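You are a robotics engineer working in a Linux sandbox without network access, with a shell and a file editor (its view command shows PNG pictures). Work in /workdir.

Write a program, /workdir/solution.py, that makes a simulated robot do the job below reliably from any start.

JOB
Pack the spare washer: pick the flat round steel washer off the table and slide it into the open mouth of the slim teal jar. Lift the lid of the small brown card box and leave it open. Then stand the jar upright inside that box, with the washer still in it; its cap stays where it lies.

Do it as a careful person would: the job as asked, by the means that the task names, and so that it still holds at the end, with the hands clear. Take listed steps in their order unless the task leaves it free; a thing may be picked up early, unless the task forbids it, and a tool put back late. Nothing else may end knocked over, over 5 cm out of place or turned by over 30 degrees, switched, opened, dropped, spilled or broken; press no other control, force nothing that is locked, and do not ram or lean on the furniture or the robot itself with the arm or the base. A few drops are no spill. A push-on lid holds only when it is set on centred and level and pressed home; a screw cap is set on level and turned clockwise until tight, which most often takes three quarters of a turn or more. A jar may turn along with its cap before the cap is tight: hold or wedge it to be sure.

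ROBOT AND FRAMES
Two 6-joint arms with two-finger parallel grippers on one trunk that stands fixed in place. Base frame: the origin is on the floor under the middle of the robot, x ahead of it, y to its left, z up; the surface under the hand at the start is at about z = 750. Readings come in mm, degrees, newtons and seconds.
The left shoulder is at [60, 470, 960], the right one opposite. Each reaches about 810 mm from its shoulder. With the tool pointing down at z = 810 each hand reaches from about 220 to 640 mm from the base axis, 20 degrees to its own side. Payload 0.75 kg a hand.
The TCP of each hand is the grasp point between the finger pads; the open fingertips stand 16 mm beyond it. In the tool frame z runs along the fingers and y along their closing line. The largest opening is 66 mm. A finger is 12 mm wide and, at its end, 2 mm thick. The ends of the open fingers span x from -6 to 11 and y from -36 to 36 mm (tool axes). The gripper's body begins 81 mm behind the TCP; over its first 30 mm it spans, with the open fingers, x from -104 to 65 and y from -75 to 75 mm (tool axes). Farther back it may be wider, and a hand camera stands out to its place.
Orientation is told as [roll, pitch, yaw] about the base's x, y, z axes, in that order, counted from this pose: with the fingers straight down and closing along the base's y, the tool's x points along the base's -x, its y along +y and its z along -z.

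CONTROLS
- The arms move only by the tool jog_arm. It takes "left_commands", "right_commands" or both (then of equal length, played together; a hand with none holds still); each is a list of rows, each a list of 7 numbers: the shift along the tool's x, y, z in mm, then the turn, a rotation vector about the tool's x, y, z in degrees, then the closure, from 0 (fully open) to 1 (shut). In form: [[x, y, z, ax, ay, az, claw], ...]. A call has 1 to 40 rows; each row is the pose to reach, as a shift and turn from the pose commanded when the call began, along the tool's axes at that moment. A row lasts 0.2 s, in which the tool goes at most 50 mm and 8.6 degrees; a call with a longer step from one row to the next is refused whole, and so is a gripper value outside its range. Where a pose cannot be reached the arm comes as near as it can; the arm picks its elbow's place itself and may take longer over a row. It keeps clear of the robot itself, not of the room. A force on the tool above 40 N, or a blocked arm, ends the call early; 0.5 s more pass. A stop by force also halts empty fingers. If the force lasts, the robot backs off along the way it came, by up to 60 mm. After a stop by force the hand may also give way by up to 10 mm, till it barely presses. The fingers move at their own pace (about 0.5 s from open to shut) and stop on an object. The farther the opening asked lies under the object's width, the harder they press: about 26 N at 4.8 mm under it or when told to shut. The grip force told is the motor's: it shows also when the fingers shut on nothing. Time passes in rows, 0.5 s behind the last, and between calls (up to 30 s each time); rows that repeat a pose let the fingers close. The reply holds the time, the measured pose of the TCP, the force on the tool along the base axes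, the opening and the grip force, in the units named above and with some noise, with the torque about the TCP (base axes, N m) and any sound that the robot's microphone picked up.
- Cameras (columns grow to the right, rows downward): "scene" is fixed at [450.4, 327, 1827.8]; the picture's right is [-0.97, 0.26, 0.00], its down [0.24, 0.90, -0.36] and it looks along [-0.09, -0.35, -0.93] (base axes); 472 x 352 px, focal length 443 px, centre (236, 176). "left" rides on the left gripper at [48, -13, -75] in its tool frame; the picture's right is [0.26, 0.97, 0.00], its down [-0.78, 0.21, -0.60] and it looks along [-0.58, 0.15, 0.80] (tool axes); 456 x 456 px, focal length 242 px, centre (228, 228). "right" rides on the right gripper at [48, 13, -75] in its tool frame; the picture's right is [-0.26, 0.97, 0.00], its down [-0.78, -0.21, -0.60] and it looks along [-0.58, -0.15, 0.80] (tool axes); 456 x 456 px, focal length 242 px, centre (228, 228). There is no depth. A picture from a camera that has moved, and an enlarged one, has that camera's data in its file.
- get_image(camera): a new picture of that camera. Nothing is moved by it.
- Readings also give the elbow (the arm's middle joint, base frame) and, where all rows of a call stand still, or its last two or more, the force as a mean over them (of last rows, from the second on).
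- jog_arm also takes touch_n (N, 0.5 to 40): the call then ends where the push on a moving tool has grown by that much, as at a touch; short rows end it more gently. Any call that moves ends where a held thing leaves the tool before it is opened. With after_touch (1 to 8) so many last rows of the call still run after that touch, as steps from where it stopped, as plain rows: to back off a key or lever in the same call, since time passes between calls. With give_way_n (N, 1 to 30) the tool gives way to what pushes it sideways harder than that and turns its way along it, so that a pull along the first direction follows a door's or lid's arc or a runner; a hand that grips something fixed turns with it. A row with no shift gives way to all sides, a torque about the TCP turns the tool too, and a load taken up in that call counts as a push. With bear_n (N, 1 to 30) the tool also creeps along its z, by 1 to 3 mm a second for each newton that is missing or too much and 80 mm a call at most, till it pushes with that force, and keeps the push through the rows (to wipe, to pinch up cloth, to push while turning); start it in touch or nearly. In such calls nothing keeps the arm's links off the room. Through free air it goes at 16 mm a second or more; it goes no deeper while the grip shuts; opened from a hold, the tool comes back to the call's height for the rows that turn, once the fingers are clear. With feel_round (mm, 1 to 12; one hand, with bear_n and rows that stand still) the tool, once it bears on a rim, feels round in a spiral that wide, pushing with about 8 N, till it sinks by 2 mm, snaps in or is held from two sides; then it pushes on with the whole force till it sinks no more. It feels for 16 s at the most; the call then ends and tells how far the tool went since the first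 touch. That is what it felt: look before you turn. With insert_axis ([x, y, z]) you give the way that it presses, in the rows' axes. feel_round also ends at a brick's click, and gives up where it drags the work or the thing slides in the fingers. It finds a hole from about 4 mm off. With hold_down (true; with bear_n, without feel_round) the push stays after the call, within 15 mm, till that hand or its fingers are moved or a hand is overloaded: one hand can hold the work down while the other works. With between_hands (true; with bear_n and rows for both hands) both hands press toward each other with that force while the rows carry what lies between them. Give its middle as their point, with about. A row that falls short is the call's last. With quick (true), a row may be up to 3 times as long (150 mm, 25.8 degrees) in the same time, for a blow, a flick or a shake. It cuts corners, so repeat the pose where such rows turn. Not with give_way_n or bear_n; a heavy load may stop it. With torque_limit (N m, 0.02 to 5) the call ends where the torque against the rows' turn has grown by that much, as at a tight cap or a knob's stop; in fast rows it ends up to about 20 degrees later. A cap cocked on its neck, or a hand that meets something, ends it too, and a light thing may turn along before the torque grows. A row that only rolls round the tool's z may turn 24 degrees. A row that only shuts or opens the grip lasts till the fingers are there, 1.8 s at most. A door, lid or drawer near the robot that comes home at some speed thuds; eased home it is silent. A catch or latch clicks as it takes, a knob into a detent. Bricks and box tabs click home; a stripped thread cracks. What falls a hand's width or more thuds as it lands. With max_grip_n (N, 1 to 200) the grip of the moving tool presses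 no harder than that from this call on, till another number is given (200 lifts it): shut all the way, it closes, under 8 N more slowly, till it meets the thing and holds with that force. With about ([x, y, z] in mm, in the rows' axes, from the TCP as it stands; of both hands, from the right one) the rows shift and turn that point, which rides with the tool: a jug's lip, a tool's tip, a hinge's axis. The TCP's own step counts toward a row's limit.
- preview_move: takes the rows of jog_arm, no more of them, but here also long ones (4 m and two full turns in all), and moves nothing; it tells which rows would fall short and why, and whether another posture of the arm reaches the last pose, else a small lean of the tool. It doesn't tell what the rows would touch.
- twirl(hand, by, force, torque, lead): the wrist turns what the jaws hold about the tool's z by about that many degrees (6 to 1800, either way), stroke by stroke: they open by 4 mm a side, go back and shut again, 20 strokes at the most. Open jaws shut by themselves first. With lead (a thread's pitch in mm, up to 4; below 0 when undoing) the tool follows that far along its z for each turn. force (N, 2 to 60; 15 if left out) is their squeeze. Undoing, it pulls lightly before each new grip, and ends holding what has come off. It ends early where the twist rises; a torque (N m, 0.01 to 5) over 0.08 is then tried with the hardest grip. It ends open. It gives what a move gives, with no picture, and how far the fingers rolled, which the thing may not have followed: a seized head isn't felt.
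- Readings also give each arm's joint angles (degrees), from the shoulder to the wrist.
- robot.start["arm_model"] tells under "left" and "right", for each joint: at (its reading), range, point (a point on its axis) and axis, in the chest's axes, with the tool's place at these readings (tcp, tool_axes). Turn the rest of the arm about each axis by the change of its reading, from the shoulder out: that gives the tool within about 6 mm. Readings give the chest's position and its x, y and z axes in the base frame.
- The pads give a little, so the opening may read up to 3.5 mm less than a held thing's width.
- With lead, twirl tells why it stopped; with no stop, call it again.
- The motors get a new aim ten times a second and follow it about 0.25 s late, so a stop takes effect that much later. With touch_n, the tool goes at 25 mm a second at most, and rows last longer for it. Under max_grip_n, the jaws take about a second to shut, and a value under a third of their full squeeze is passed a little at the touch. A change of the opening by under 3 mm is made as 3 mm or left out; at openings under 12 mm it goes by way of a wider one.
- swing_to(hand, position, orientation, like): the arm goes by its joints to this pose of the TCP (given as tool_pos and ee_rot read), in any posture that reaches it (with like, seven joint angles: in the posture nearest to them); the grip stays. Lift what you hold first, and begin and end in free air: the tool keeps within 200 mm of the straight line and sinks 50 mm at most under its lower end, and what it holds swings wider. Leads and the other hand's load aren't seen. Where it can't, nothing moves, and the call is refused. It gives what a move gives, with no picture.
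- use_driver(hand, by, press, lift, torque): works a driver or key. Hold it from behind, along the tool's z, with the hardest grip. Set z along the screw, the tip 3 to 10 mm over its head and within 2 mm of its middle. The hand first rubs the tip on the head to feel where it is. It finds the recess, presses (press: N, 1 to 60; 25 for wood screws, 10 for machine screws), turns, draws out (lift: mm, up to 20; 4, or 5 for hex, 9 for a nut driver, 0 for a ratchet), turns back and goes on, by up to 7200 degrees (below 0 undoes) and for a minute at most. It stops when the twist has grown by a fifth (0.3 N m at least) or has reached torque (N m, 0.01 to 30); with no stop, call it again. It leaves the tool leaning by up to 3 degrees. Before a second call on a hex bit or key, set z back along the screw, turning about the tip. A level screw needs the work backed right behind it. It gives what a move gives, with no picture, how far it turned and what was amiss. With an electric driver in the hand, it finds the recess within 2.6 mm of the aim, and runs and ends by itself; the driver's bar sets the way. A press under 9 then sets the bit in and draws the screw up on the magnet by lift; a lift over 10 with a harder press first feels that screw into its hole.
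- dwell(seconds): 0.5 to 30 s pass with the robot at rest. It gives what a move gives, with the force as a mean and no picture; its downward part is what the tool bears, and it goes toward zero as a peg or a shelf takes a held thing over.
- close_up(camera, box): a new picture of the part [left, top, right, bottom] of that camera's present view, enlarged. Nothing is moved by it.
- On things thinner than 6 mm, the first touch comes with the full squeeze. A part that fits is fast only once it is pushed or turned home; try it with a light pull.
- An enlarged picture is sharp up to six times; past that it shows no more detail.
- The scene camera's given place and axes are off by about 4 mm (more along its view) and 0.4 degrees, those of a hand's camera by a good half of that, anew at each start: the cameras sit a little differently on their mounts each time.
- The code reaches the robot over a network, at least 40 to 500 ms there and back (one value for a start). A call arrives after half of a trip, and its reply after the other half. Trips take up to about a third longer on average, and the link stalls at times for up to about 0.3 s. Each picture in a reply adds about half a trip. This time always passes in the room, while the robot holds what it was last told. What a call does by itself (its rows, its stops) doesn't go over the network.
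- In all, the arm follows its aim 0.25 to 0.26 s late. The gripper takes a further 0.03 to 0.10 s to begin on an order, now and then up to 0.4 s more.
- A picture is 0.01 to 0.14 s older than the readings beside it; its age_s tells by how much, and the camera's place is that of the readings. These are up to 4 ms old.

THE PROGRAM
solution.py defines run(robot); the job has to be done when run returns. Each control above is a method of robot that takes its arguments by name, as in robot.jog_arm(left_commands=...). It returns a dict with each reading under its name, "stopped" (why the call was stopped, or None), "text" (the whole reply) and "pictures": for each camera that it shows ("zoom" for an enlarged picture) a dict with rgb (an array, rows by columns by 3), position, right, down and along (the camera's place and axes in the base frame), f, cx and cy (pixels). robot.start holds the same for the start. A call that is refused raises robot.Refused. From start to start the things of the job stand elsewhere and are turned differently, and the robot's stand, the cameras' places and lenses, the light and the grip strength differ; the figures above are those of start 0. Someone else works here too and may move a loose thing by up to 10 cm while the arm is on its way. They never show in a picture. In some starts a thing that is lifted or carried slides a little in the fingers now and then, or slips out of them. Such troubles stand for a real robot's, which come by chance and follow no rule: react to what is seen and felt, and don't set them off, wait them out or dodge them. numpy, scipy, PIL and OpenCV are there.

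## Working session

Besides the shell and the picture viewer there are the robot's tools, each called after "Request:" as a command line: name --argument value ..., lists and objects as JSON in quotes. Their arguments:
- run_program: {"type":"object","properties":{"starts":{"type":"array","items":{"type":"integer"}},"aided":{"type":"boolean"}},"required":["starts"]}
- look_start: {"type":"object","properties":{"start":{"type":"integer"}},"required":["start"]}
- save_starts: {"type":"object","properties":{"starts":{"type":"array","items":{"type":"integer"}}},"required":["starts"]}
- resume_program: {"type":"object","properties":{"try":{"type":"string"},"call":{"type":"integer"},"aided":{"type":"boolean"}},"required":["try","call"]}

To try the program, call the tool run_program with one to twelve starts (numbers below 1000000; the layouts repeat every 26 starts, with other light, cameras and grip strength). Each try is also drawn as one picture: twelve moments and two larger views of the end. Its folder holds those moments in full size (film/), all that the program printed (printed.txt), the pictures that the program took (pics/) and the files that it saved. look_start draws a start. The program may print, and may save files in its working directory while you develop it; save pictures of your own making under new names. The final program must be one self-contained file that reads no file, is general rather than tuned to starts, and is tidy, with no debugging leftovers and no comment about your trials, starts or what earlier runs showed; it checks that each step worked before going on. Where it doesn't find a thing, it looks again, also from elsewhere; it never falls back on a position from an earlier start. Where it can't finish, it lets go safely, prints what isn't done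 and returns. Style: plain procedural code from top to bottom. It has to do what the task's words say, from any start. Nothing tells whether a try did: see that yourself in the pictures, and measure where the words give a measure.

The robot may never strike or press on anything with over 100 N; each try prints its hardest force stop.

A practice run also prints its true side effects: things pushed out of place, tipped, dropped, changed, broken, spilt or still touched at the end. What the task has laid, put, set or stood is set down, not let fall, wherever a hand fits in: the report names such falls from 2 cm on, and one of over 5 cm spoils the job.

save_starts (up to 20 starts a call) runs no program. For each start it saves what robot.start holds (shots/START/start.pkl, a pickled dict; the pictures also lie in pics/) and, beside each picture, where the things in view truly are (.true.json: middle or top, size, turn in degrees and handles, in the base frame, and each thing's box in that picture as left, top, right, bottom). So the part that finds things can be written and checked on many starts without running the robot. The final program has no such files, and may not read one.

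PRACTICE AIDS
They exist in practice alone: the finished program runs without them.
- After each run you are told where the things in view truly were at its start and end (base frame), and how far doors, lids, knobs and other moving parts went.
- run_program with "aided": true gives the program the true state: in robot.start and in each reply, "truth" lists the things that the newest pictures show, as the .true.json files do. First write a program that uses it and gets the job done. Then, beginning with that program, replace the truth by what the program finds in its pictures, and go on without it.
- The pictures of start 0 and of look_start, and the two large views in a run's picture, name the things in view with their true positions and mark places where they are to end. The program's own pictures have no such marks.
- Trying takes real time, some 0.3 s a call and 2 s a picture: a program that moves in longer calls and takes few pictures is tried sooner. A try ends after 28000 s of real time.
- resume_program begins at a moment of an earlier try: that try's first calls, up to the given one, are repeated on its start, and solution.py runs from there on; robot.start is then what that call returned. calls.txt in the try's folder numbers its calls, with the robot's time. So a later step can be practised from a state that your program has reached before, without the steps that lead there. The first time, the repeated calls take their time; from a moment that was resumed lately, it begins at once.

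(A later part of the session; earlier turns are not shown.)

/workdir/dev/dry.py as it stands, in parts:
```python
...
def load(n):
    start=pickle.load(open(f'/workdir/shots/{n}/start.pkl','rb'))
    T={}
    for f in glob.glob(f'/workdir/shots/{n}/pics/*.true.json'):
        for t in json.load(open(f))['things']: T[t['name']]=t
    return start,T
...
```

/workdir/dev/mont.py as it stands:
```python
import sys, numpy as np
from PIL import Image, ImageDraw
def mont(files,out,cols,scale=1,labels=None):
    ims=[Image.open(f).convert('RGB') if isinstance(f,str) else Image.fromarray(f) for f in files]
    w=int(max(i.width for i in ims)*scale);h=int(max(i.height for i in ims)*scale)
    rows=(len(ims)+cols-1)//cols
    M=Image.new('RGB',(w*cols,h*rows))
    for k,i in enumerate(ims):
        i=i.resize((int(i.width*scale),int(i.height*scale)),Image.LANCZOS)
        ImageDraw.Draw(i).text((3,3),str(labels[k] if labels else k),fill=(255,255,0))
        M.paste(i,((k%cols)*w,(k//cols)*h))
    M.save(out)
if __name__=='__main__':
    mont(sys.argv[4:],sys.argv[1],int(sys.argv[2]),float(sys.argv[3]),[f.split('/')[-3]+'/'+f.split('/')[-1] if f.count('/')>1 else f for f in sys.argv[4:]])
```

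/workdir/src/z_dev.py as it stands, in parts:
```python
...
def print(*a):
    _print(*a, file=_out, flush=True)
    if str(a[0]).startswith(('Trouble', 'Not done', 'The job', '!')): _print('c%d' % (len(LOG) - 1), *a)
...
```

Request:
run_program --starts '[52,53,54,56,57,59,60,61,63,65,66,67]' --aided true

```text
start 52: the program ran to its end; ended at 185 s after 113 calls; force stops 0; side effects: none; picture: runs/022_start52/film.png
truly, at the start (base frame, mm): washer middle [277.0, -200.0, 751.0], turned -108.0 degrees; bolt box lid middle [658.0, 157.0, 801.0], turned to -0.0 degrees (shut 0.0, open 130.0); teal ribbed jar middle [357.0, 175.0, 847.0], turned 87.0 degrees; spares box top [662.0, 156.0, 754.0], turned -98.0 degrees
truly, at the end (base frame, mm): teal jar top [663.0, 160.0, 778.0], turned 102.0 degrees; bolt box lid middle [721.0, 148.0, 834.0], turned to 122.6 degrees (shut 0.0, open 130.0); teal ribbed jar middle [663.0, 157.0, 871.0], turned 102.0 degrees; spares box top [663.0, 156.0, 754.0], turned -98.0 degrees
truly, parts that move: bolt box lid turns from 0 (shut) to 130 (open) degrees: -0 at the start, -0 to 122.6 on the way, 122.6 at the end
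c17 Trouble: the washer is not where it was seen
c113 The job is done.

start 53: the program ran to its end; ended at 221 s after 130 calls; force stops 0; side effects: none; picture: runs/022_start53/film.png
truly, at the start (base frame, mm): washer middle [555.0, -142.0, 751.0], turned 112.0 degrees; teal jar top [450.0, 74.0, 754.0], turned -41.0 degrees; bolt box lid middle [651.0, 269.0, 801.0], turned to -0.0 degrees (shut 0.0, open 130.0); teal ribbed jar middle [450.0, 74.0, 847.0], turned -41.0 degrees
truly, at the end (base frame, mm): teal jar top [658.0, 270.0, 778.0], turned -16.0 degrees; bolt box lid middle [716.0, 270.0, 833.0], turned to 123.8 degrees (shut 0.0, open 130.0); teal ribbed jar middle [659.0, 268.0, 872.0], turned -16.0 degrees; vice jaw middle [390.0, 630.0, 820.0], slid to 0.0 (shut 0.0, open 80.0); vice screw bar middle [315.0, 630.0, 796.0], turned to 0.0 degrees (shut 0.0, open 200.0)
truly, parts that move: bolt box lid turns from 0 (shut) to 130 (open) degrees: -0 at the start, -0 to 123.8 on the way, 123.8 at the end; vice jaw slides from 0 (shut) to 80 (open) mm: 0 at the start, 0 to 0 on the way, 0 at the end; vice screw bar turns from 0 (shut) to 200 (open) degrees: 0 at the start, 0 to 0 on the way, 0 at the end
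c16 Trouble: the washer is not where it was seen
c130 The job is done.

start 54: the program ran to its end; ended at 222 s after 106 calls; force stops 0; side effects: none; picture: runs/022_start54/film.png
truly, at the start (base frame, mm): washer middle [400.0, -43.0, 751.0], turned -11.0 degrees; teal jar top [377.0, 153.0, 754.0], turned -127.0 degrees; bolt box lid middle [529.0, 310.0, 801.0], turned to -0.0 degrees (shut 0.0, open 130.0); teal ribbed jar middle [377.0, 153.0, 847.0], turned -127.0 degrees; spares box top [528.0, 314.0, 754.0], turned 21.0 degrees
truly, at the end (base frame, mm): washer middle [521.0, 326.0, 779.0], turned 7.0 degrees; teal jar top [524.0, 315.0, 778.0], turned -100.0 degrees; bolt box lid middle [506.0, 370.0, 835.0], turned to 120.0 degrees (shut 0.0, open 130.0); teal ribbed jar middle [527.0, 316.0, 871.0], turned -100.0 degrees; vice jaw middle [240.0, 730.0, 820.0], slid to 0.0 (shut 0.0, open 80.0)
truly, parts that move: bolt box lid turns from 0 (shut) to 130 (open) degrees: -0 at the start, -0 to 120 on the way, 120 at the end; vice jaw slides from 0 (shut) to 80 (open) mm: 0 at the start, 0 to 0 on the way, 0 at the end
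c106 The job is done.

start 56: the program ran to its end; ended at 180 s after 107 calls; force stops 0; side effects: none; picture: runs/022_start56/film.png
truly, at the start (base frame, mm): washer middle [431.0, -151.0, 751.0], turned -139.0 degrees; teal jar top [338.0, -63.0, 754.0], turned -93.0 degrees; bolt box lid middle [476.0, 162.0, 801.0], turned to -0.0 degrees (shut 0.0, open 130.0); teal ribbed jar middle [338.0, -63.0, 847.0], turned -93.0 degrees; spares box top [474.0, 165.0, 754.0], turned 36.0 degrees; bolt box middle [474.0, 165.0, 775.0], turned 36.0 degrees
truly, at the end (base frame, mm): washer middle [473.0, 166.0, 779.0], turned -37.0 degrees; teal jar top [471.0, 165.0, 778.0], turned -65.0 degrees; bolt box lid middle [438.0, 215.0, 834.0], turned to 122.6 degrees (shut 0.0, open 130.0); teal ribbed jar middle [473.0, 165.0, 871.0], turned -65.0 degrees; spares box top [472.0, 167.0, 754.0], turned 36.0 degrees
truly, parts that move: bolt box lid turns from 0 (shut) to 130 (open) degrees: -0 at the start, -0 to 122.6 on the way, 122.6 at the end
c107 The job is done.

start 57: the program ran to its end; ended at 187 s after 104 calls; force stops 0; side effects: none; picture: runs/022_start57/film.png
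truly, at the start (base frame, mm): washer middle [263.0, -149.0, 751.0], turned 37.0 degrees; bolt box lid middle [482.0, 258.0, 801.0], turned to -0.0 degrees (shut 0.0, open 130.0); teal ribbed jar middle [361.0, 114.0, 847.0], turned -144.0 degrees; spares box top [481.0, 262.0, 754.0], turned 21.0 degrees; bolt box middle [481.0, 262.0, 775.0], turned 21.0 degrees
truly, at the end (base frame, mm): teal jar top [473.0, 262.0, 778.0], turned -120.0 degrees; bolt box lid middle [459.0, 318.0, 835.0], turned to 119.6 degrees (shut 0.0, open 130.0); teal ribbed jar middle [476.0, 262.0, 871.0], turned -120.0 degrees; spares box top [479.0, 265.0, 754.0], turned 21.0 degrees
truly, parts that move: bolt box lid turns from 0 (shut) to 130 (open) degrees: -0 at the start, -0 to 119.6 on the way, 119.6 at the end
c104 The job is done.

start 59: the program ran to its end; ended at 188 s after 108 calls; force stops 0; side effects: none; picture: runs/022_start59/film.png
truly, at the start (base frame, mm): washer middle [452.0, -290.0, 751.0], turned 132.0 degrees; teal jar top [434.0, 119.0, 754.0], turned 61.0 degrees; bolt box lid middle [597.0, 199.0, 801.0], turned to -0.0 degrees (shut 0.0, open 130.0); teal ribbed jar middle [434.0, 119.0, 847.0], turned 61.0 degrees; spares box top [597.0, 195.0, 754.0], turned -179.0 degrees
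truly, at the end (base frame, mm): teal jar top [603.0, 194.0, 778.0], turned 78.0 degrees; bolt box lid middle [598.0, 137.0, 834.0], turned to 121.7 degrees (shut 0.0, open 130.0); teal ribbed jar middle [602.0, 194.0, 871.0], turned 78.0 degrees; spares box top [598.0, 194.0, 754.0], turned -179.0 degrees; vice jaw middle [340.0, 680.0, 820.0], slid to 0.0 (shut 0.0, open 80.0)
truly, parts that move: bolt box lid turns from 0 (shut) to 130 (open) degrees: -0 at the start, -0 to 121.7 on the way, 121.7 at the end; vice jaw slides from 0 (shut) to 80 (open) mm: 0 at the start, 0 to 0 on the way, 0 at the end
c108 The job is done.

start 60: the program ran to its end; ended at 167 s after 100 calls; force stops 0; side effects: none; picture: runs/022_start60/film.png
truly, at the start (base frame, mm): washer middle [264.0, -332.0, 751.0], turned -29.0 degrees; bolt box lid middle [458.0, 102.0, 801.0], turned to -0.0 degrees (shut 0.0, open 130.0); teal ribbed jar middle [463.0, -74.0, 847.0], turned 155.0 degrees; spares box top [454.0, 103.0, 754.0], turned 73.0 degrees; bolt box middle [454.0, 103.0, 775.0], turned 73.0 degrees
truly, at the end (base frame, mm): teal jar top [453.0, 104.0, 778.0], turned 165.0 degrees; bolt box lid middle [397.0, 120.0, 833.0], turned to 123.9 degrees (shut 0.0, open 130.0); teal ribbed jar middle [455.0, 106.0, 871.0], turned 165.0 degrees; spares box top [454.0, 103.0, 754.0], turned 73.0 degrees; tumbler middle [500.0, 512.0, 796.0], turned -90.0 degrees
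truly, parts that move: bolt box lid turns from 0 (shut) to 130 (open) degrees: -0 at the start, -0 to 123.9 on the way, 123.9 at the end
c100 The job is done.

start 61: the program ran to its end; ended at 219 s after 119 calls; force stops 0; side effects: none; picture: runs/022_start61/film.png
truly, at the start (base frame, mm): washer middle [373.0, -139.0, 751.0], turned 23.0 degrees; teal jar top [459.0, 135.0, 754.0], turned 17.0 degrees; bolt box lid middle [594.0, 374.0, 801.0], turned to -0.0 degrees (shut 0.0, open 130.0); teal ribbed jar middle [459.0, 135.0, 847.0], turned 17.0 degrees; spares box top [595.0, 370.0, 754.0], turned -158.0 degrees
truly, at the end (base frame, mm): teal jar top [595.0, 368.0, 778.0], turned 45.0 degrees; bolt box lid middle [617.0, 317.0, 834.0], turned to 120.5 degrees (shut 0.0, open 130.0); teal ribbed jar middle [593.0, 368.0, 871.0], turned 45.0 degrees
truly, parts that move: bolt box lid turns from 0 (shut) to 130 (open) degrees: -0 at the start, -0 to 120.5 on the way, 120.5 at the end
c119 The job is done.

start 63: the program ran to its end; ended at 206 s after 108 calls; force stops 0; side effects: none; picture: runs/022_start63/film.png
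truly, at the start (base frame, mm): washer middle [371.0, -264.0, 751.0], turned 119.0 degrees; teal jar top [395.0, 193.0, 754.0], turned -147.0 degrees; bolt box lid middle [504.0, 324.0, 801.0], turned to -0.0 degrees (shut 0.0, open 130.0); teal ribbed jar middle [395.0, 193.0, 847.0], turned -147.0 degrees; spares box top [500.0, 323.0, 754.0], turned 103.0 degrees; bolt box middle [500.0, 323.0, 775.0], turned 103.0 degrees
truly, at the end (base frame, mm): teal jar top [499.0, 321.0, 778.0], turned -127.0 degrees; bolt box lid middle [442.0, 309.0, 834.0], turned to 122.0 degrees (shut 0.0, open 130.0); teal ribbed jar middle [500.0, 323.0, 871.0], turned -127.0 degrees; spares box top [498.0, 323.0, 754.0], turned 103.0 degrees
truly, parts that move: bolt box lid turns from 0 (shut) to 130 (open) degrees: -0 at the start, -0 to 122 on the way, 122 at the end; vice jaw slides from 0 (shut) to 80 (open) mm: 0 at the start, 0 to 0 on the way, 0 at the end
c108 The job is done.

start 65: the program ran to its end; ended at 456 s after 214 calls; force stops 0; side effects: teal jar tipped; picture: runs/022_start65/film.png
truly, at the start (base frame, mm): washer middle [422.0, -133.0, 751.0], turned -157.0 degrees; teal jar top [431.0, 158.0, 754.0], turned 131.0 degrees; bolt box lid middle [603.0, 178.0, 801.0], turned to -0.0 degrees (shut 0.0, open 130.0); teal ribbed jar middle [431.0, 158.0, 847.0], turned 131.0 degrees; spares box top [605.0, 175.0, 754.0], turned -155.0 degrees
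truly, at the end (base frame, mm): teal jar top [634.0, 199.0, 840.0], turned 140.0 degrees; bolt box lid middle [632.0, 118.0, 831.0], turned to 130.0 degrees (shut 0.0, open 130.0); teal ribbed jar middle [712.0, 240.0, 809.0], turned 140.0 degrees; spares box top [605.0, 174.0, 754.0], turned -155.0 degrees; vice jaw middle [340.0, 680.0, 820.0], slid to 0.0 (shut 0.0, open 80.0); vice screw bar middle [265.0, 680.0, 796.0], turned to 0.0 degrees (shut 0.0, open 200.0)
truly, parts that move: bolt box lid turns from 0 (shut) to 130 (open) degrees: -0 at the start, -0 to 130 on the way, 130 at the end; vice jaw slides from 0 (shut) to 80 (open) mm: 0 at the start, 0 to 0 on the way, 0 at the end; vice screw bar turns from 0 (shut) to 200 (open) degrees: 0 at the start, 0 to 0 on the way, 0 at the end
c73 ! stopped: stopped in row 12 (left hand): the held thing left the tool; the commanded pose is now the
c73 Trouble: the jar slipped out of the fingers
c111 Trouble: the box is not where it was seen
c137 Trouble: the jar is nowhere to be seen
c161 Trouble: the jar is nowhere to be seen
c190 Trouble: the jar is nowhere to be seen
c214 Trouble: the jar is nowhere to be seen
c214 Not done: standing the jar in the box

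start 66: the program ran to its end; ended at 305 s after 161 calls; force stops 2, the hardest at 59 N; side effects: none; picture: runs/022_start66/film.png
truly, at the start (base frame, mm): washer middle [368.0, -142.0, 751.0], turned -161.0 degrees; teal jar top [418.0, -55.0, 754.0], turned -97.0 degrees; bolt box lid middle [455.0, 142.0, 801.0], turned to -0.0 degrees (shut 0.0, open 130.0); teal ribbed jar middle [418.0, -55.0, 847.0], turned -97.0 degrees; spares box top [452.0, 145.0, 754.0], turned 47.0 degrees; bolt box middle [452.0, 145.0, 775.0], turned 47.0 degrees
truly, at the end (base frame, mm): washer middle [445.0, 137.0, 779.0], turned -158.0 degrees; teal jar top [445.0, 140.0, 778.0], turned -81.0 degrees; bolt box lid middle [404.0, 184.0, 833.0], turned to 124.7 degrees (shut 0.0, open 130.0); teal ribbed jar middle [446.0, 141.0, 871.0], turned -81.0 degrees; spares box top [447.0, 143.0, 754.0], turned 46.0 degrees; vice jaw middle [340.0, 680.0, 820.0], slid to 0.0 (shut 0.0, open 80.0); vice screw bar middle [265.0, 680.0, 796.0], turned to 0.0 degrees (shut 0.0, open 200.0); tumbler middle [535.0, 550.0, 796.0], turned -90.0 degrees
truly, parts that move: bolt box lid turns from 0 (shut) to 130 (open) degrees: -0 at the start, -0 to 124.7 on the way, 124.7 at the end; vice screw bar turns from 0 (shut) to 200 (open) degrees: 0 at the start, 0 to 0 on the way, 0 at the end; vice jaw slides from 0 (shut) to 80 (open) mm: 0 at the start, 0 to 0 on the way, 0 at the end
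c20 ! stopped: stopped in row 1 (right hand): the force on the tool passed its limit at 59 N (the reading
c21 Trouble: the fingers did not catch the washer
c38 ! stopped: stopped in row 1 (right hand): the force on the tool passed its limit at 50 N (the reading
c39 Trouble: the fingers did not catch the washer
c161 The job is done.

start 67: the program ran to its end; ended at 312 s after 166 calls; force stops 0; side effects: none; picture: runs/022_start67/film.png
truly, at the start (base frame, mm): washer middle [502.0, -281.0, 751.0], turned -131.0 degrees; teal jar top [396.0, -4.0, 754.0], turned -44.0 degrees; bolt box lid middle [485.0, 220.0, 801.0], turned to -0.0 degrees (shut 0.0, open 130.0); teal ribbed jar middle [396.0, -4.0, 847.0], turned -44.0 degrees; spares box top [488.0, 223.0, 754.0], turned -39.0 degrees; bolt box middle [488.0, 223.0, 775.0], turned -39.0 degrees
truly, at the end (base frame, mm): teal jar top [484.0, 227.0, 778.0], turned -19.0 degrees; bolt box lid middle [525.0, 269.0, 834.0], turned to 122.5 degrees (shut 0.0, open 130.0); teal ribbed jar middle [485.0, 225.0, 871.0], turned -19.0 degrees; spares box top [488.0, 224.0, 754.0], turned -40.0 degrees; vice jaw middle [340.0, 680.0, 820.0], slid to 0.0 (shut 0.0, open 80.0); vice screw bar middle [265.0, 680.0, 796.0], turned to 0.0 degrees (shut 0.0, open 200.0)
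truly, parts that move: bolt box lid turns from 0 (shut) to 130 (open) degrees: -0 at the start, -0 to 122.5 on the way, 122.5 at the end; vice jaw slides from 0 (shut) to 80 (open) mm: 0 at the start, 0 to 0 on the way, 0 at the end; vice screw bar turns from 0 (shut) to 200 (open) degrees: 0 at the start, 0 to 0 on the way, 0 at the end
c22 ! stopped: stopped in row 12 (right hand): the held thing left the tool; the commanded pose is now th
c22 Trouble: the right arm was stopped on its way
c90 Trouble: the box is not where it was seen
c166 The job is done.
```

```bash
cd /workdir && sed -n '/shut on jar/,$p' runs/022_start65/dev.txt | cut -c1-220 | head -40; sed -n 68,76p runs/022_start65/calls.txt | cut -c1-250; python3 - <<'E'
import pickle,numpy as np
np.set_printoptions(precision=1,suppress=True,linewidth=200)
L=pickle.load(open('/workdir/runs/022_start65/log.pkl','rb'))['log']
for i in range(69,80):
    n,k,r=L[i]
    print(i,n,{a:(len(b),np.array(b[0]),np.array(b[-1])) if 'commands' in a else b for a,b in k.items()},r.get('left_tool_pos'),r.get('left_opening'),r.get('left_grip_force'),[(t['centre'],t['tilt']) for t in r.get('truth') or [] if t['name']=='teal ribbed jar'])
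print(L[73][2]['text'][:1500])
E
```

```text
shut on jar 55.0
! stopped: stopped in row 12 (left hand): the held thing left the tool; the commanded pose is now the
Trouble: the jar slipped out of the fingers
25 c78 search scene jar 0.87 [6.8 3.7 0.3] [ 0.4 -0.2 -0. ]
26 c80 search scene box 0.91 [18.7 10.5  0.3] [-0.   0.2 -0. ] 117.6
chosen ['left', 35] 1.5
27 c82 fix left jar 0.94 [-2.4 -1.7 -1. ] [-0.   0.1 -0. ]
        error left jar [ 6.2 14.4 -5. ] [ 5.  -0.9 -5.4] tool [-0.5  2.4  7. ] d 304 [ 41. -10. 112.  -2.  41.  10.]
      settle left [ 21.9 -23.7 -53.3] -> [-0.5  0.7 -0. ] [ 0.2  0.3 -0.2]
28 c84 fix left jar 0.95 [0.7 0.1 0.7] [-0.1 -0.   0. ]
        error left jar [ 5.6 13.7 -5.7] [ 5.1 -0.9 -5.4] tool [-0.6  2.5  7.1] d 246 [ 41.  -1. 113.  -2.  31.  11.]
      settle left [ 20.3 -14.8 -41.2] -> [ 1.4 -0.6  3.3] [-0.6 -0.3  0.1]
      settle left [ 1.4 -0.6  3.3] -> [ 0.4 -0.7  2.7] [-0.5 -0.2  0.1]
      settle left [ 0.4 -0.7  2.7] -> [-0.2 -0.4  1.9] [-0.4 -0.2  0. ]
29 c88 fix left jar 0.88 [ 1.5  1.1 -0.1] [ 0.1 -0.1  0. ]
        error left jar [ 4.5 13.  -5.6] [ 5.  -0.8 -5.4] tool [-0.6  2.5  7. ] d 202 [ 41.   7. 111.  -2.  25.  10.]
shut on jar 55.0
30 c92 watch box 0.97 [-13.2  11.5   2.3] [1.2 0.4 1.1] 117.8
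31 c92 watch jar 0.98 [-1.9 -1.1  3.4] [-0.6  1.   0. ]
        error right box [ 7.2 10.4  7. ] [ 1.1  0.4 -1.1] tool [ 0.3 -0.9  1.3] d 400 [ 32.  37.  46.  21.  73. -61.]
   foot [ 47.3 123.9  24.8] seen [ 47.3 123.9  28.1] tilt [-0.2 -1.3] eye [-283.5  226.9  322. ] true centre [ 46.6 120.7 122. ] foot [ 47.9 121.2  29. ] z [774.0, 971.0] tilt 1 lid 117.7
32 c95 watch box 0.99 [1.  1.2 1.4] [ 0.1 -0.2  0.3] 117.8
33 c95 watch jar 0.81 [-0.8  1.6  2.8] [ 0.2  0.9 -0. ]
        error right box [ 5.5 10.   6.1] [ 1.   0.5 -1.4] tool [ 0.3 -0.8  1.6] d 399 [ 32.  38.  46.  21.  73. -61.]
   foot [ 5.4  1.3 66.5] seen [ 4.2  2.3 69.3] tilt [-2.2  0.3] eye [-282.4  227.9  321.4] true centre [  4.    1.4 164. ] foot [ 5.3  1.9 70. ] z [816.0, 1012.0] tilt 1 lid 117.7
34 c97 watch box 0.96 [  3.  -10.8  -2.1] [-0.1  0.9  0.3] 116.6
35 c97 watch jar 0.83 [ 2.7  2.  -0.9] [-2.5 -0.1  0. ]
        error right box [-2.9 21.7  4. ] [ 1.2 -0.4 -1.7] tool [ 0.4 -0.9  1.9] d 400 [ 66.  33.  53. -21.  67.  38.]
   foot [ 6.   0.8 66.5] seen [ 6.  -2.  65.7] tilt [ 0.1 -1. ] eye [ 11.3 359.7 325.8] true centre [  3.1   1.8 164. ] foot [ 5.3  1.9 70. ] z [816.0, 1012.0] tilt 1 lid 117.7
36 c99 watch box 0.95 [0.1 1.8 1.6] [ 0.1 -0.1 -0. ] 117.0
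37 c99 watch jar 0.79 [ 2.4  0.9 -0.4] [ 0.5 -0.6 -0. ]
        error right box [-2.2 20.1  3.2] [ 1.1 -0.3 -1.7] tool [ 0.3 -0.7  1.9] d 400 [ 66.  33.  53. -22.  67.  38.]
   foot [-0.3  1.1 60.6] seen [-0.4 -1.5 60.2] tilt [-0.4  0. ] eye [  9.3 359.8 325.2] true centre [ -3.2   2.6 158. ] foot [-1.4  1.8 65. ] z [810.0, 1007.0] tilt 1 lid 117.7
38 c101 watch box 0.97 [ 0.1 -0.  -0.1] [ 0.   0.1 -0. ] 116.8
39 c101 watch jar 0.74 [ 2.2  0.8 -0.8] [ 0.3 -0.7  0. ]
        error right box [-2.5 20.1  3.1] [ 1.1 -0.3 -1.7] tool [ 0.4 -0.8  1.8] d 400 [ 66.  33.  53. -22.  67.  38.]
   foot [-2.1  1.8 57.5] seen [-2.2 -0.4 56.8] tilt [ 0.2 -0.1] eye [  9.4 360.1 325. ] true centre [ -3.6   4.  155. ] foot [-3.2  2.6 61. ] z [807.0, 1003.0] tilt 1 lid 117.7
   nudge 2.0891135915837746 1.2087042008590527
   nudge 1.2087042008590527 -0.9955789215224151
40 c105 watch box 0.92 [ 0.1  0.3 -0.2] [ 0.1 -0.  -0. ] 116.9
68 127.1 s jog_arm
69 127.6 s close_up
70 130.5 s jog_arm
71 130.8 s close_up
72 133.1 s jog_arm
73 136.8 s jog_arm
74 139.9 s jog_arm
75 142.2 s jog_arm
76 145.3 s jog_arm
69 close_up {'camera': 'left', 'box': [140, 0, 349, 210]} None None None [([432.0, 159.0, 847.0], 0)]
70 jog_arm {'left_commands': (9, array([ 0.4,  1.1,  5.7, -0.1, -0. ,  0. ,  0. ]), array([ 4.7,  5.8, 49. , -0.4,  0.2,  0.4,  0. ]))} [426.7, 161.3, 952.2] 66.0 0.0 [([432.0, 159.0, 847.0], 0)]
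71 close_up {'camera': 'left', 'box': [101, 0, 371, 271]} None None None [([432.0, 159.0, 847.0], 0)]
72 jog_arm {'left_commands': (5, array([0., 0., 0., 0., 0., 0., 1.]), array([0., 0., 0., 0., 0., 0., 1.]))} [427.5, 160.7, 952.5] 55.0 33.1 [([433.0, 158.0, 848.0], 0)]
73 jog_arm {'left_commands': (27, array([-4.1, -0.3, -4.8,  0.1, -0.8,  0. ,  1. ]), array([-43. ,  27.9,   0.4,  -2.2,   0.3,  -3.1,   1. ]))} [427.9, 160.8, 974.8] 0.0 25.2 [([430.0, 158.0, 848.0], 0)]
74 jog_arm {'left_commands': (11, array([-5.1, -0.7, -6.2,  0.1, -1. , -0. ,  1. ]), array([-40.8,  -5.4, -68. ,   1.4,  -9.4,  -0.1,   1. ]))} [423.2, 165.0, 1043.3] 0.0 25.3 [([430.0, 158.0, 847.0], 0)]
75 jog_arm {'left_commands': (5, array([0., 0., 0., 0., 0., 0., 0.]), array([0., 0., 0., 0., 0., 0., 0.]))} [422.3, 163.9, 1043.7] 66.0 0.0 [([430.0, 158.0, 847.0], 0)]
76 jog_arm {'left_commands': (11, array([ -6.4,  29. , -17.4,  -2.9,   2.2,  -1.9,   0. ]), array([  56.2,  193.2, -269.8,  -23.1,   27.8,  -26.2,    0. ]))} [346.2, 469.0, 1171.3] 66.0 0.1 [([430.0, 158.0, 847.0], 0)]
77 get_image {'camera': 'scene'} None None None [([430.0, 158.0, 847.0], 0)]
78 close_up {'camera': 'scene', 'box': [218, 179, 297, 237]} None None None [([430.0, 158.0, 847.0], 0)]
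79 get_image {'camera': 'scene'} None None None [([430.0, 158.0, 847.0], 0)]
time_s: 136.8
left_tool_pos: [427.9, 160.8, 974.8]
left_ee_rot: [-5.8, -36.8, -29.8]
left_contact_force: [4.6, -2.4, 3.4]
left_wrist_torque: [0.19, 0.3, 0.03]
left_opening: 0.0
left_grip_force: 25.2
left_joint angles: [40.3, 4.9, 0.0, 108.6, -1.1, 29.4, 9.3]
left_elbow: [125.0, 415.0, 1254.0]
right_tool_pos: [344.2, -468.5, 1172.7]
right_ee_rot: [0.3, -15.4, -0.5]
right_contact_force: [4.0, 1.4, 6.0]
right_wrist_torque: [-0.08, 0.3, -0.09]
right_opening: 66.0
right_grip_force: 0.0
right_joint angles: [0.2, -20.7, 0.0, 90.4, 0.1, 94.9, 0.6]
right_elbow: [10.0, -470.0, 1261.8]
left joints allow a turn about the tool's z of: [180.0, -160.0]
chest position: [-0.1, -0.2, 959.8]
chest axes: [[1.0, 0.0, 0.0], [0.0, 1.0, 0.0], [0.0, 0.0, 1.0]]
stopped in row 12 (left hand): the held thing left the tool; the commanded pose is now the measured one
```

View /workdir/runs/022_start65/film.png

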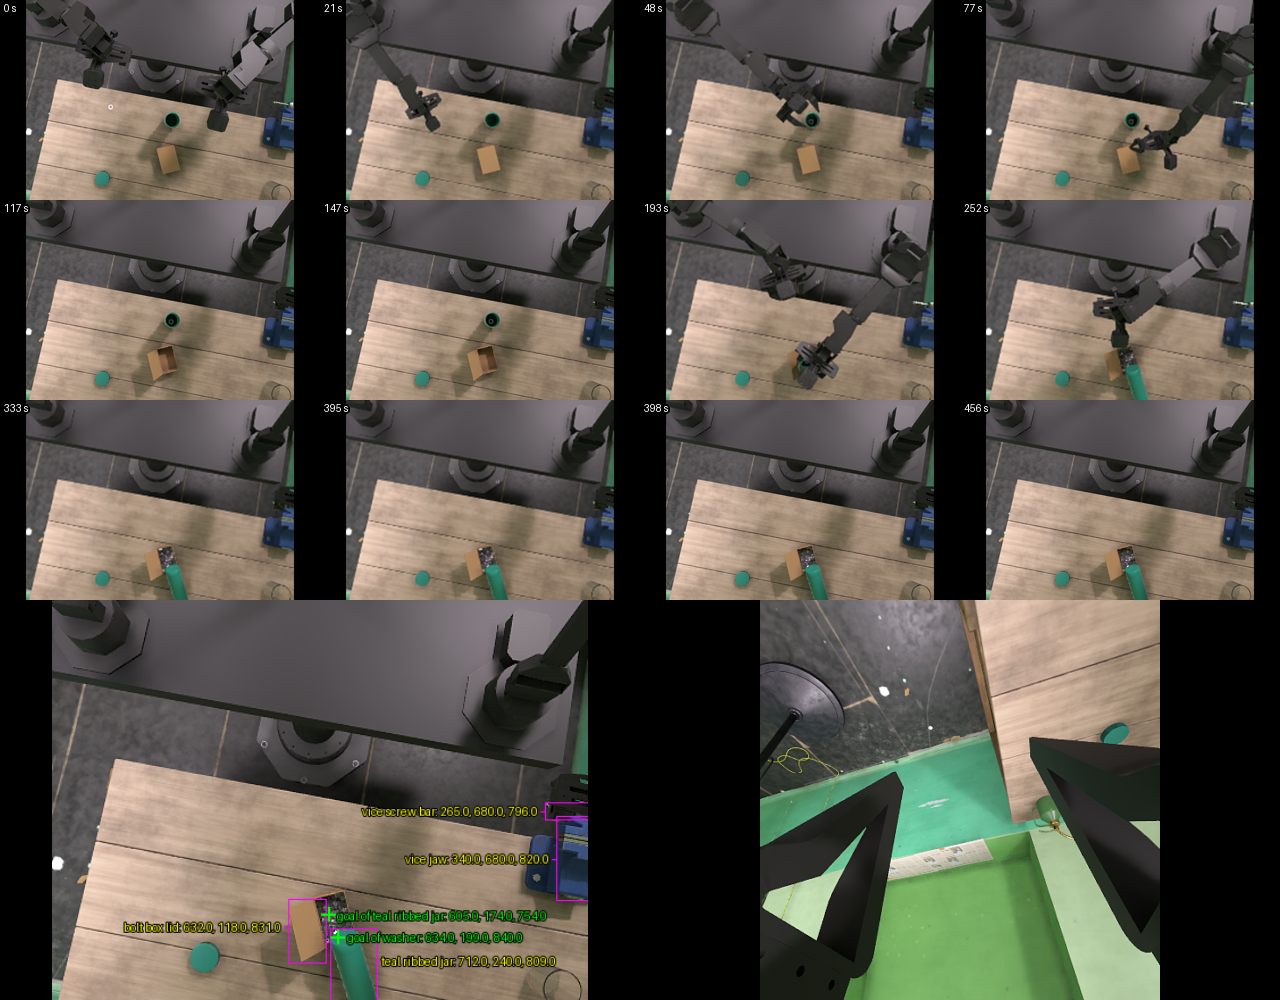

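```bash
cd /workdir && sed -n '/^40 c105/,$p' runs/022_start65/dev.txt | cut -c1-220 | head -24; python3 - <<'E'
import pickle,numpy as np
np.set_printoptions(precision=1,suppress=True,linewidth=200)
L=pickle.load(open('/workdir/runs/022_start65/log.pkl','rb'))['log']
for i in range(100,114):
    n,k,r=L[i]
    print(i,r.get('time_s'),n,{a:(len(b),np.array(b[-1])) if 'commands' in a else b for a,b in k.items()},r.get('left_tool_pos'),r.get('left_ee_rot'),r.get('left_opening'),r.get('left_contact_force'),[(t['centre'],t['tilt'],t['foot_top_z']) for t in r.get('truth') or [] if t['name']=='teal ribbed jar'])
E
python3 dev/mont.py /tmp/m.png 4 1 runs/022_start65/fit_39.jpg runs/022_start65/fit_4[1-3].jpg
```

```text
40 c105 watch box 0.92 [ 0.1  0.3 -0.2] [ 0.1 -0.  -0. ] 116.9
41 c105 watch jar 0.74 [-2.8  2.5 -0.1] [1.  0.7 0. ]
        error right box [-2.4 20.2  3.6] [ 0.9 -0.3 -1.6] tool [ 0.4 -0.7  1.7] d 400 [ 66.  33.  53. -22.  67.  38.]
   foot [ 0.6 -1.4 43.7] seen [ 1.5  0.1 43.6] tilt [-0.6  0.7] eye [  9.5 359.8 325.7] true centre [ -2.3   4.4 142. ] foot [ 1.7  3.6 48. ] z [793.0, 991.0] tilt 2 lid 117.7
   down 0.05121293405647975 [-0.7 -1.3 43.7] true centre [ -1.4   4.  142. ] foot [ 1.3  4.9 48. ] z [793.0, 990.0] tilt 2 lid 118.1
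   down 0.6953060259139647 [-1.7 -2.2 43. ] true centre [ -1.4   4.  142. ] foot [ 1.7  5.8 48. ] z [793.0, 990.0] tilt 2 lid 118.2
   down -0.26596952170734767 [-0.6 -1.3 43.3] true centre [ -0.5   3.6 142. ] foot [ 1.3  4.9 49. ] z [794.0, 990.0] tilt 2 lid 118.3
42 c111 watch box 0.49 [-0.1 -0.6  0.3] [ 0.1  0.  -0.2] 117.4
Trouble: the box is not where it was seen
Trouble: the jar is nowhere to be seen
Trouble: the jar is nowhere to be seen
Trouble: the jar is nowhere to be seen
Trouble: the jar is nowhere to be seen
Not done: standing the jar in the box
100 192.7 jog_arm {'left_commands': (8, array([-11.7,   2.8, -21.5,   0.4,  -2.9,  -0.7,   1. ]))} [598.8, 169.1, 1010.0] [-5.1, -36.7, -18.9] 55.0 [23.3, -13.7, 2.8] [([603.0, 169.0, 905.0], 1, [807.0, 1003.0])]
101 None close_up {'camera': 'right', 'box': [132, 87, 313, 268]} None None None None [([603.0, 169.0, 905.0], 1, [807.0, 1003.0])]
102 194.8 jog_arm {'left_commands': (3, array([-0.6,  0.7, -1.9, -0.1,  0.4, -0.1,  1. ]))} [598.2, 170.1, 1011.2] [-5.1, -36.8, -18.7] 55.0 [14.9, -8.9, -2.1] [([603.0, 170.0, 906.0], 1, [808.0, 1004.0])]
103 196.3 jog_arm {'left_commands': (3, array([ 0.7,  0.9, -0.2, -0.2,  0.1, -0.1,  1. ]))} [598.1, 172.5, 1011.9] [-5.1, -36.8, -18.6] 55.0 [17.0, -11.2, -0.7] [([603.0, 172.0, 907.0], 1, [809.0, 1005.0])]
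104 199.4 jog_arm {'left_commands': (11, array([31.3, -0.7, 42. , -0.2,  3.1,  1.2,  1. ]))} [599.1, 169.7, 996.1] [-4.4, -37.3, -19.6] 55.0 [9.2, -5.1, 12.4] [([602.0, 171.0, 892.0], 2, [793.0, 991.0])]
105 None close_up {'camera': 'right', 'box': [136, 87, 308, 259]} None None None None [([602.0, 170.0, 892.0], 2, [793.0, 991.0])]
106 203.8 jog_arm {'left_commands': (14, array([ -9. ,   5.3, -13. ,   0.6,  -2. ,  -1.2,   1. ]))} [599.5, 171.5, 996.1] [-5.4, -37.7, -19.0] 55.0 [17.5, -11.1, 8.5] [([602.0, 171.0, 892.0], 2, [793.0, 990.0])]
107 206.3 jog_arm {'left_commands': (8, array([10.8,  2.7, 15.2, -0.5,  1.7, -0.6,  1. ]))} [600.3, 172.0, 995.4] [-5.7, -37.9, -18.5] 54.9 [-10.4, 3.6, 4.8] [([602.0, 171.0, 892.0], 2, [793.0, 990.0])]
108 207.6 jog_arm {'left_commands': (2, array([ 0.7,  0.5,  0.7, -0.2,  0.5, -0.1,  1. ]))} [600.1, 172.9, 995.7] [-6.0, -37.6, -17.6] 54.9 [-13.0, 5.6, 3.0] [([602.0, 172.0, 892.0], 2, [794.0, 990.0])]
109 209.7 jog_arm {'left_commands': (5, array([0., 0., 0., 0., 0., 0., 0.]))} [599.8, 174.9, 982.9] [-5.7, -35.8, -17.9] 65.9 [-7.5, 3.1, 0.7] [([712.0, 239.0, 809.0], 110, [733.0, 884.0])]
110 214.3 jog_arm {'left_commands': (19, array([ -26. ,   -5.8, -114.4,    0.5,   -0.9,    0.1,    0. ]))} [561.7, 195.2, 1063.6] [-5.3, -33.9, -17.9] 65.9 [1.0, 1.3, -9.2] [([712.0, 240.0, 809.0], 110, [733.0, 884.0])]
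111 None close_up {'camera': 'right', 'box': [137, 87, 308, 259]} None None None None [([712.0, 240.0, 809.0], 110, [733.0, 884.0])]
112 218.2 jog_arm {'left_commands': (12, array([ 179. ,  170.1, -259.9,  -13.9,   20. ,  -16.8,    0. ]))} [349.8, 469.2, 1172.4] [-0.2, -15.3, -0.3] 65.9 [11.0, -1.9, 9.3] [([712.0, 240.0, 809.0], 110, [733.0, 884.0])]
113 223.3 jog_arm {'right_commands': (21, array([ 164.7, -433.2, -265.8,   14.5,   20. ,   28.5,    0. ]))} [348.8, 469.5, 1171.9] [-0.2, -15.2, -0.3] 65.9 [11.9, 0.0, 9.1] [([712.0, 240.0, 809.0], 110, [733.0, 884.0])]
```

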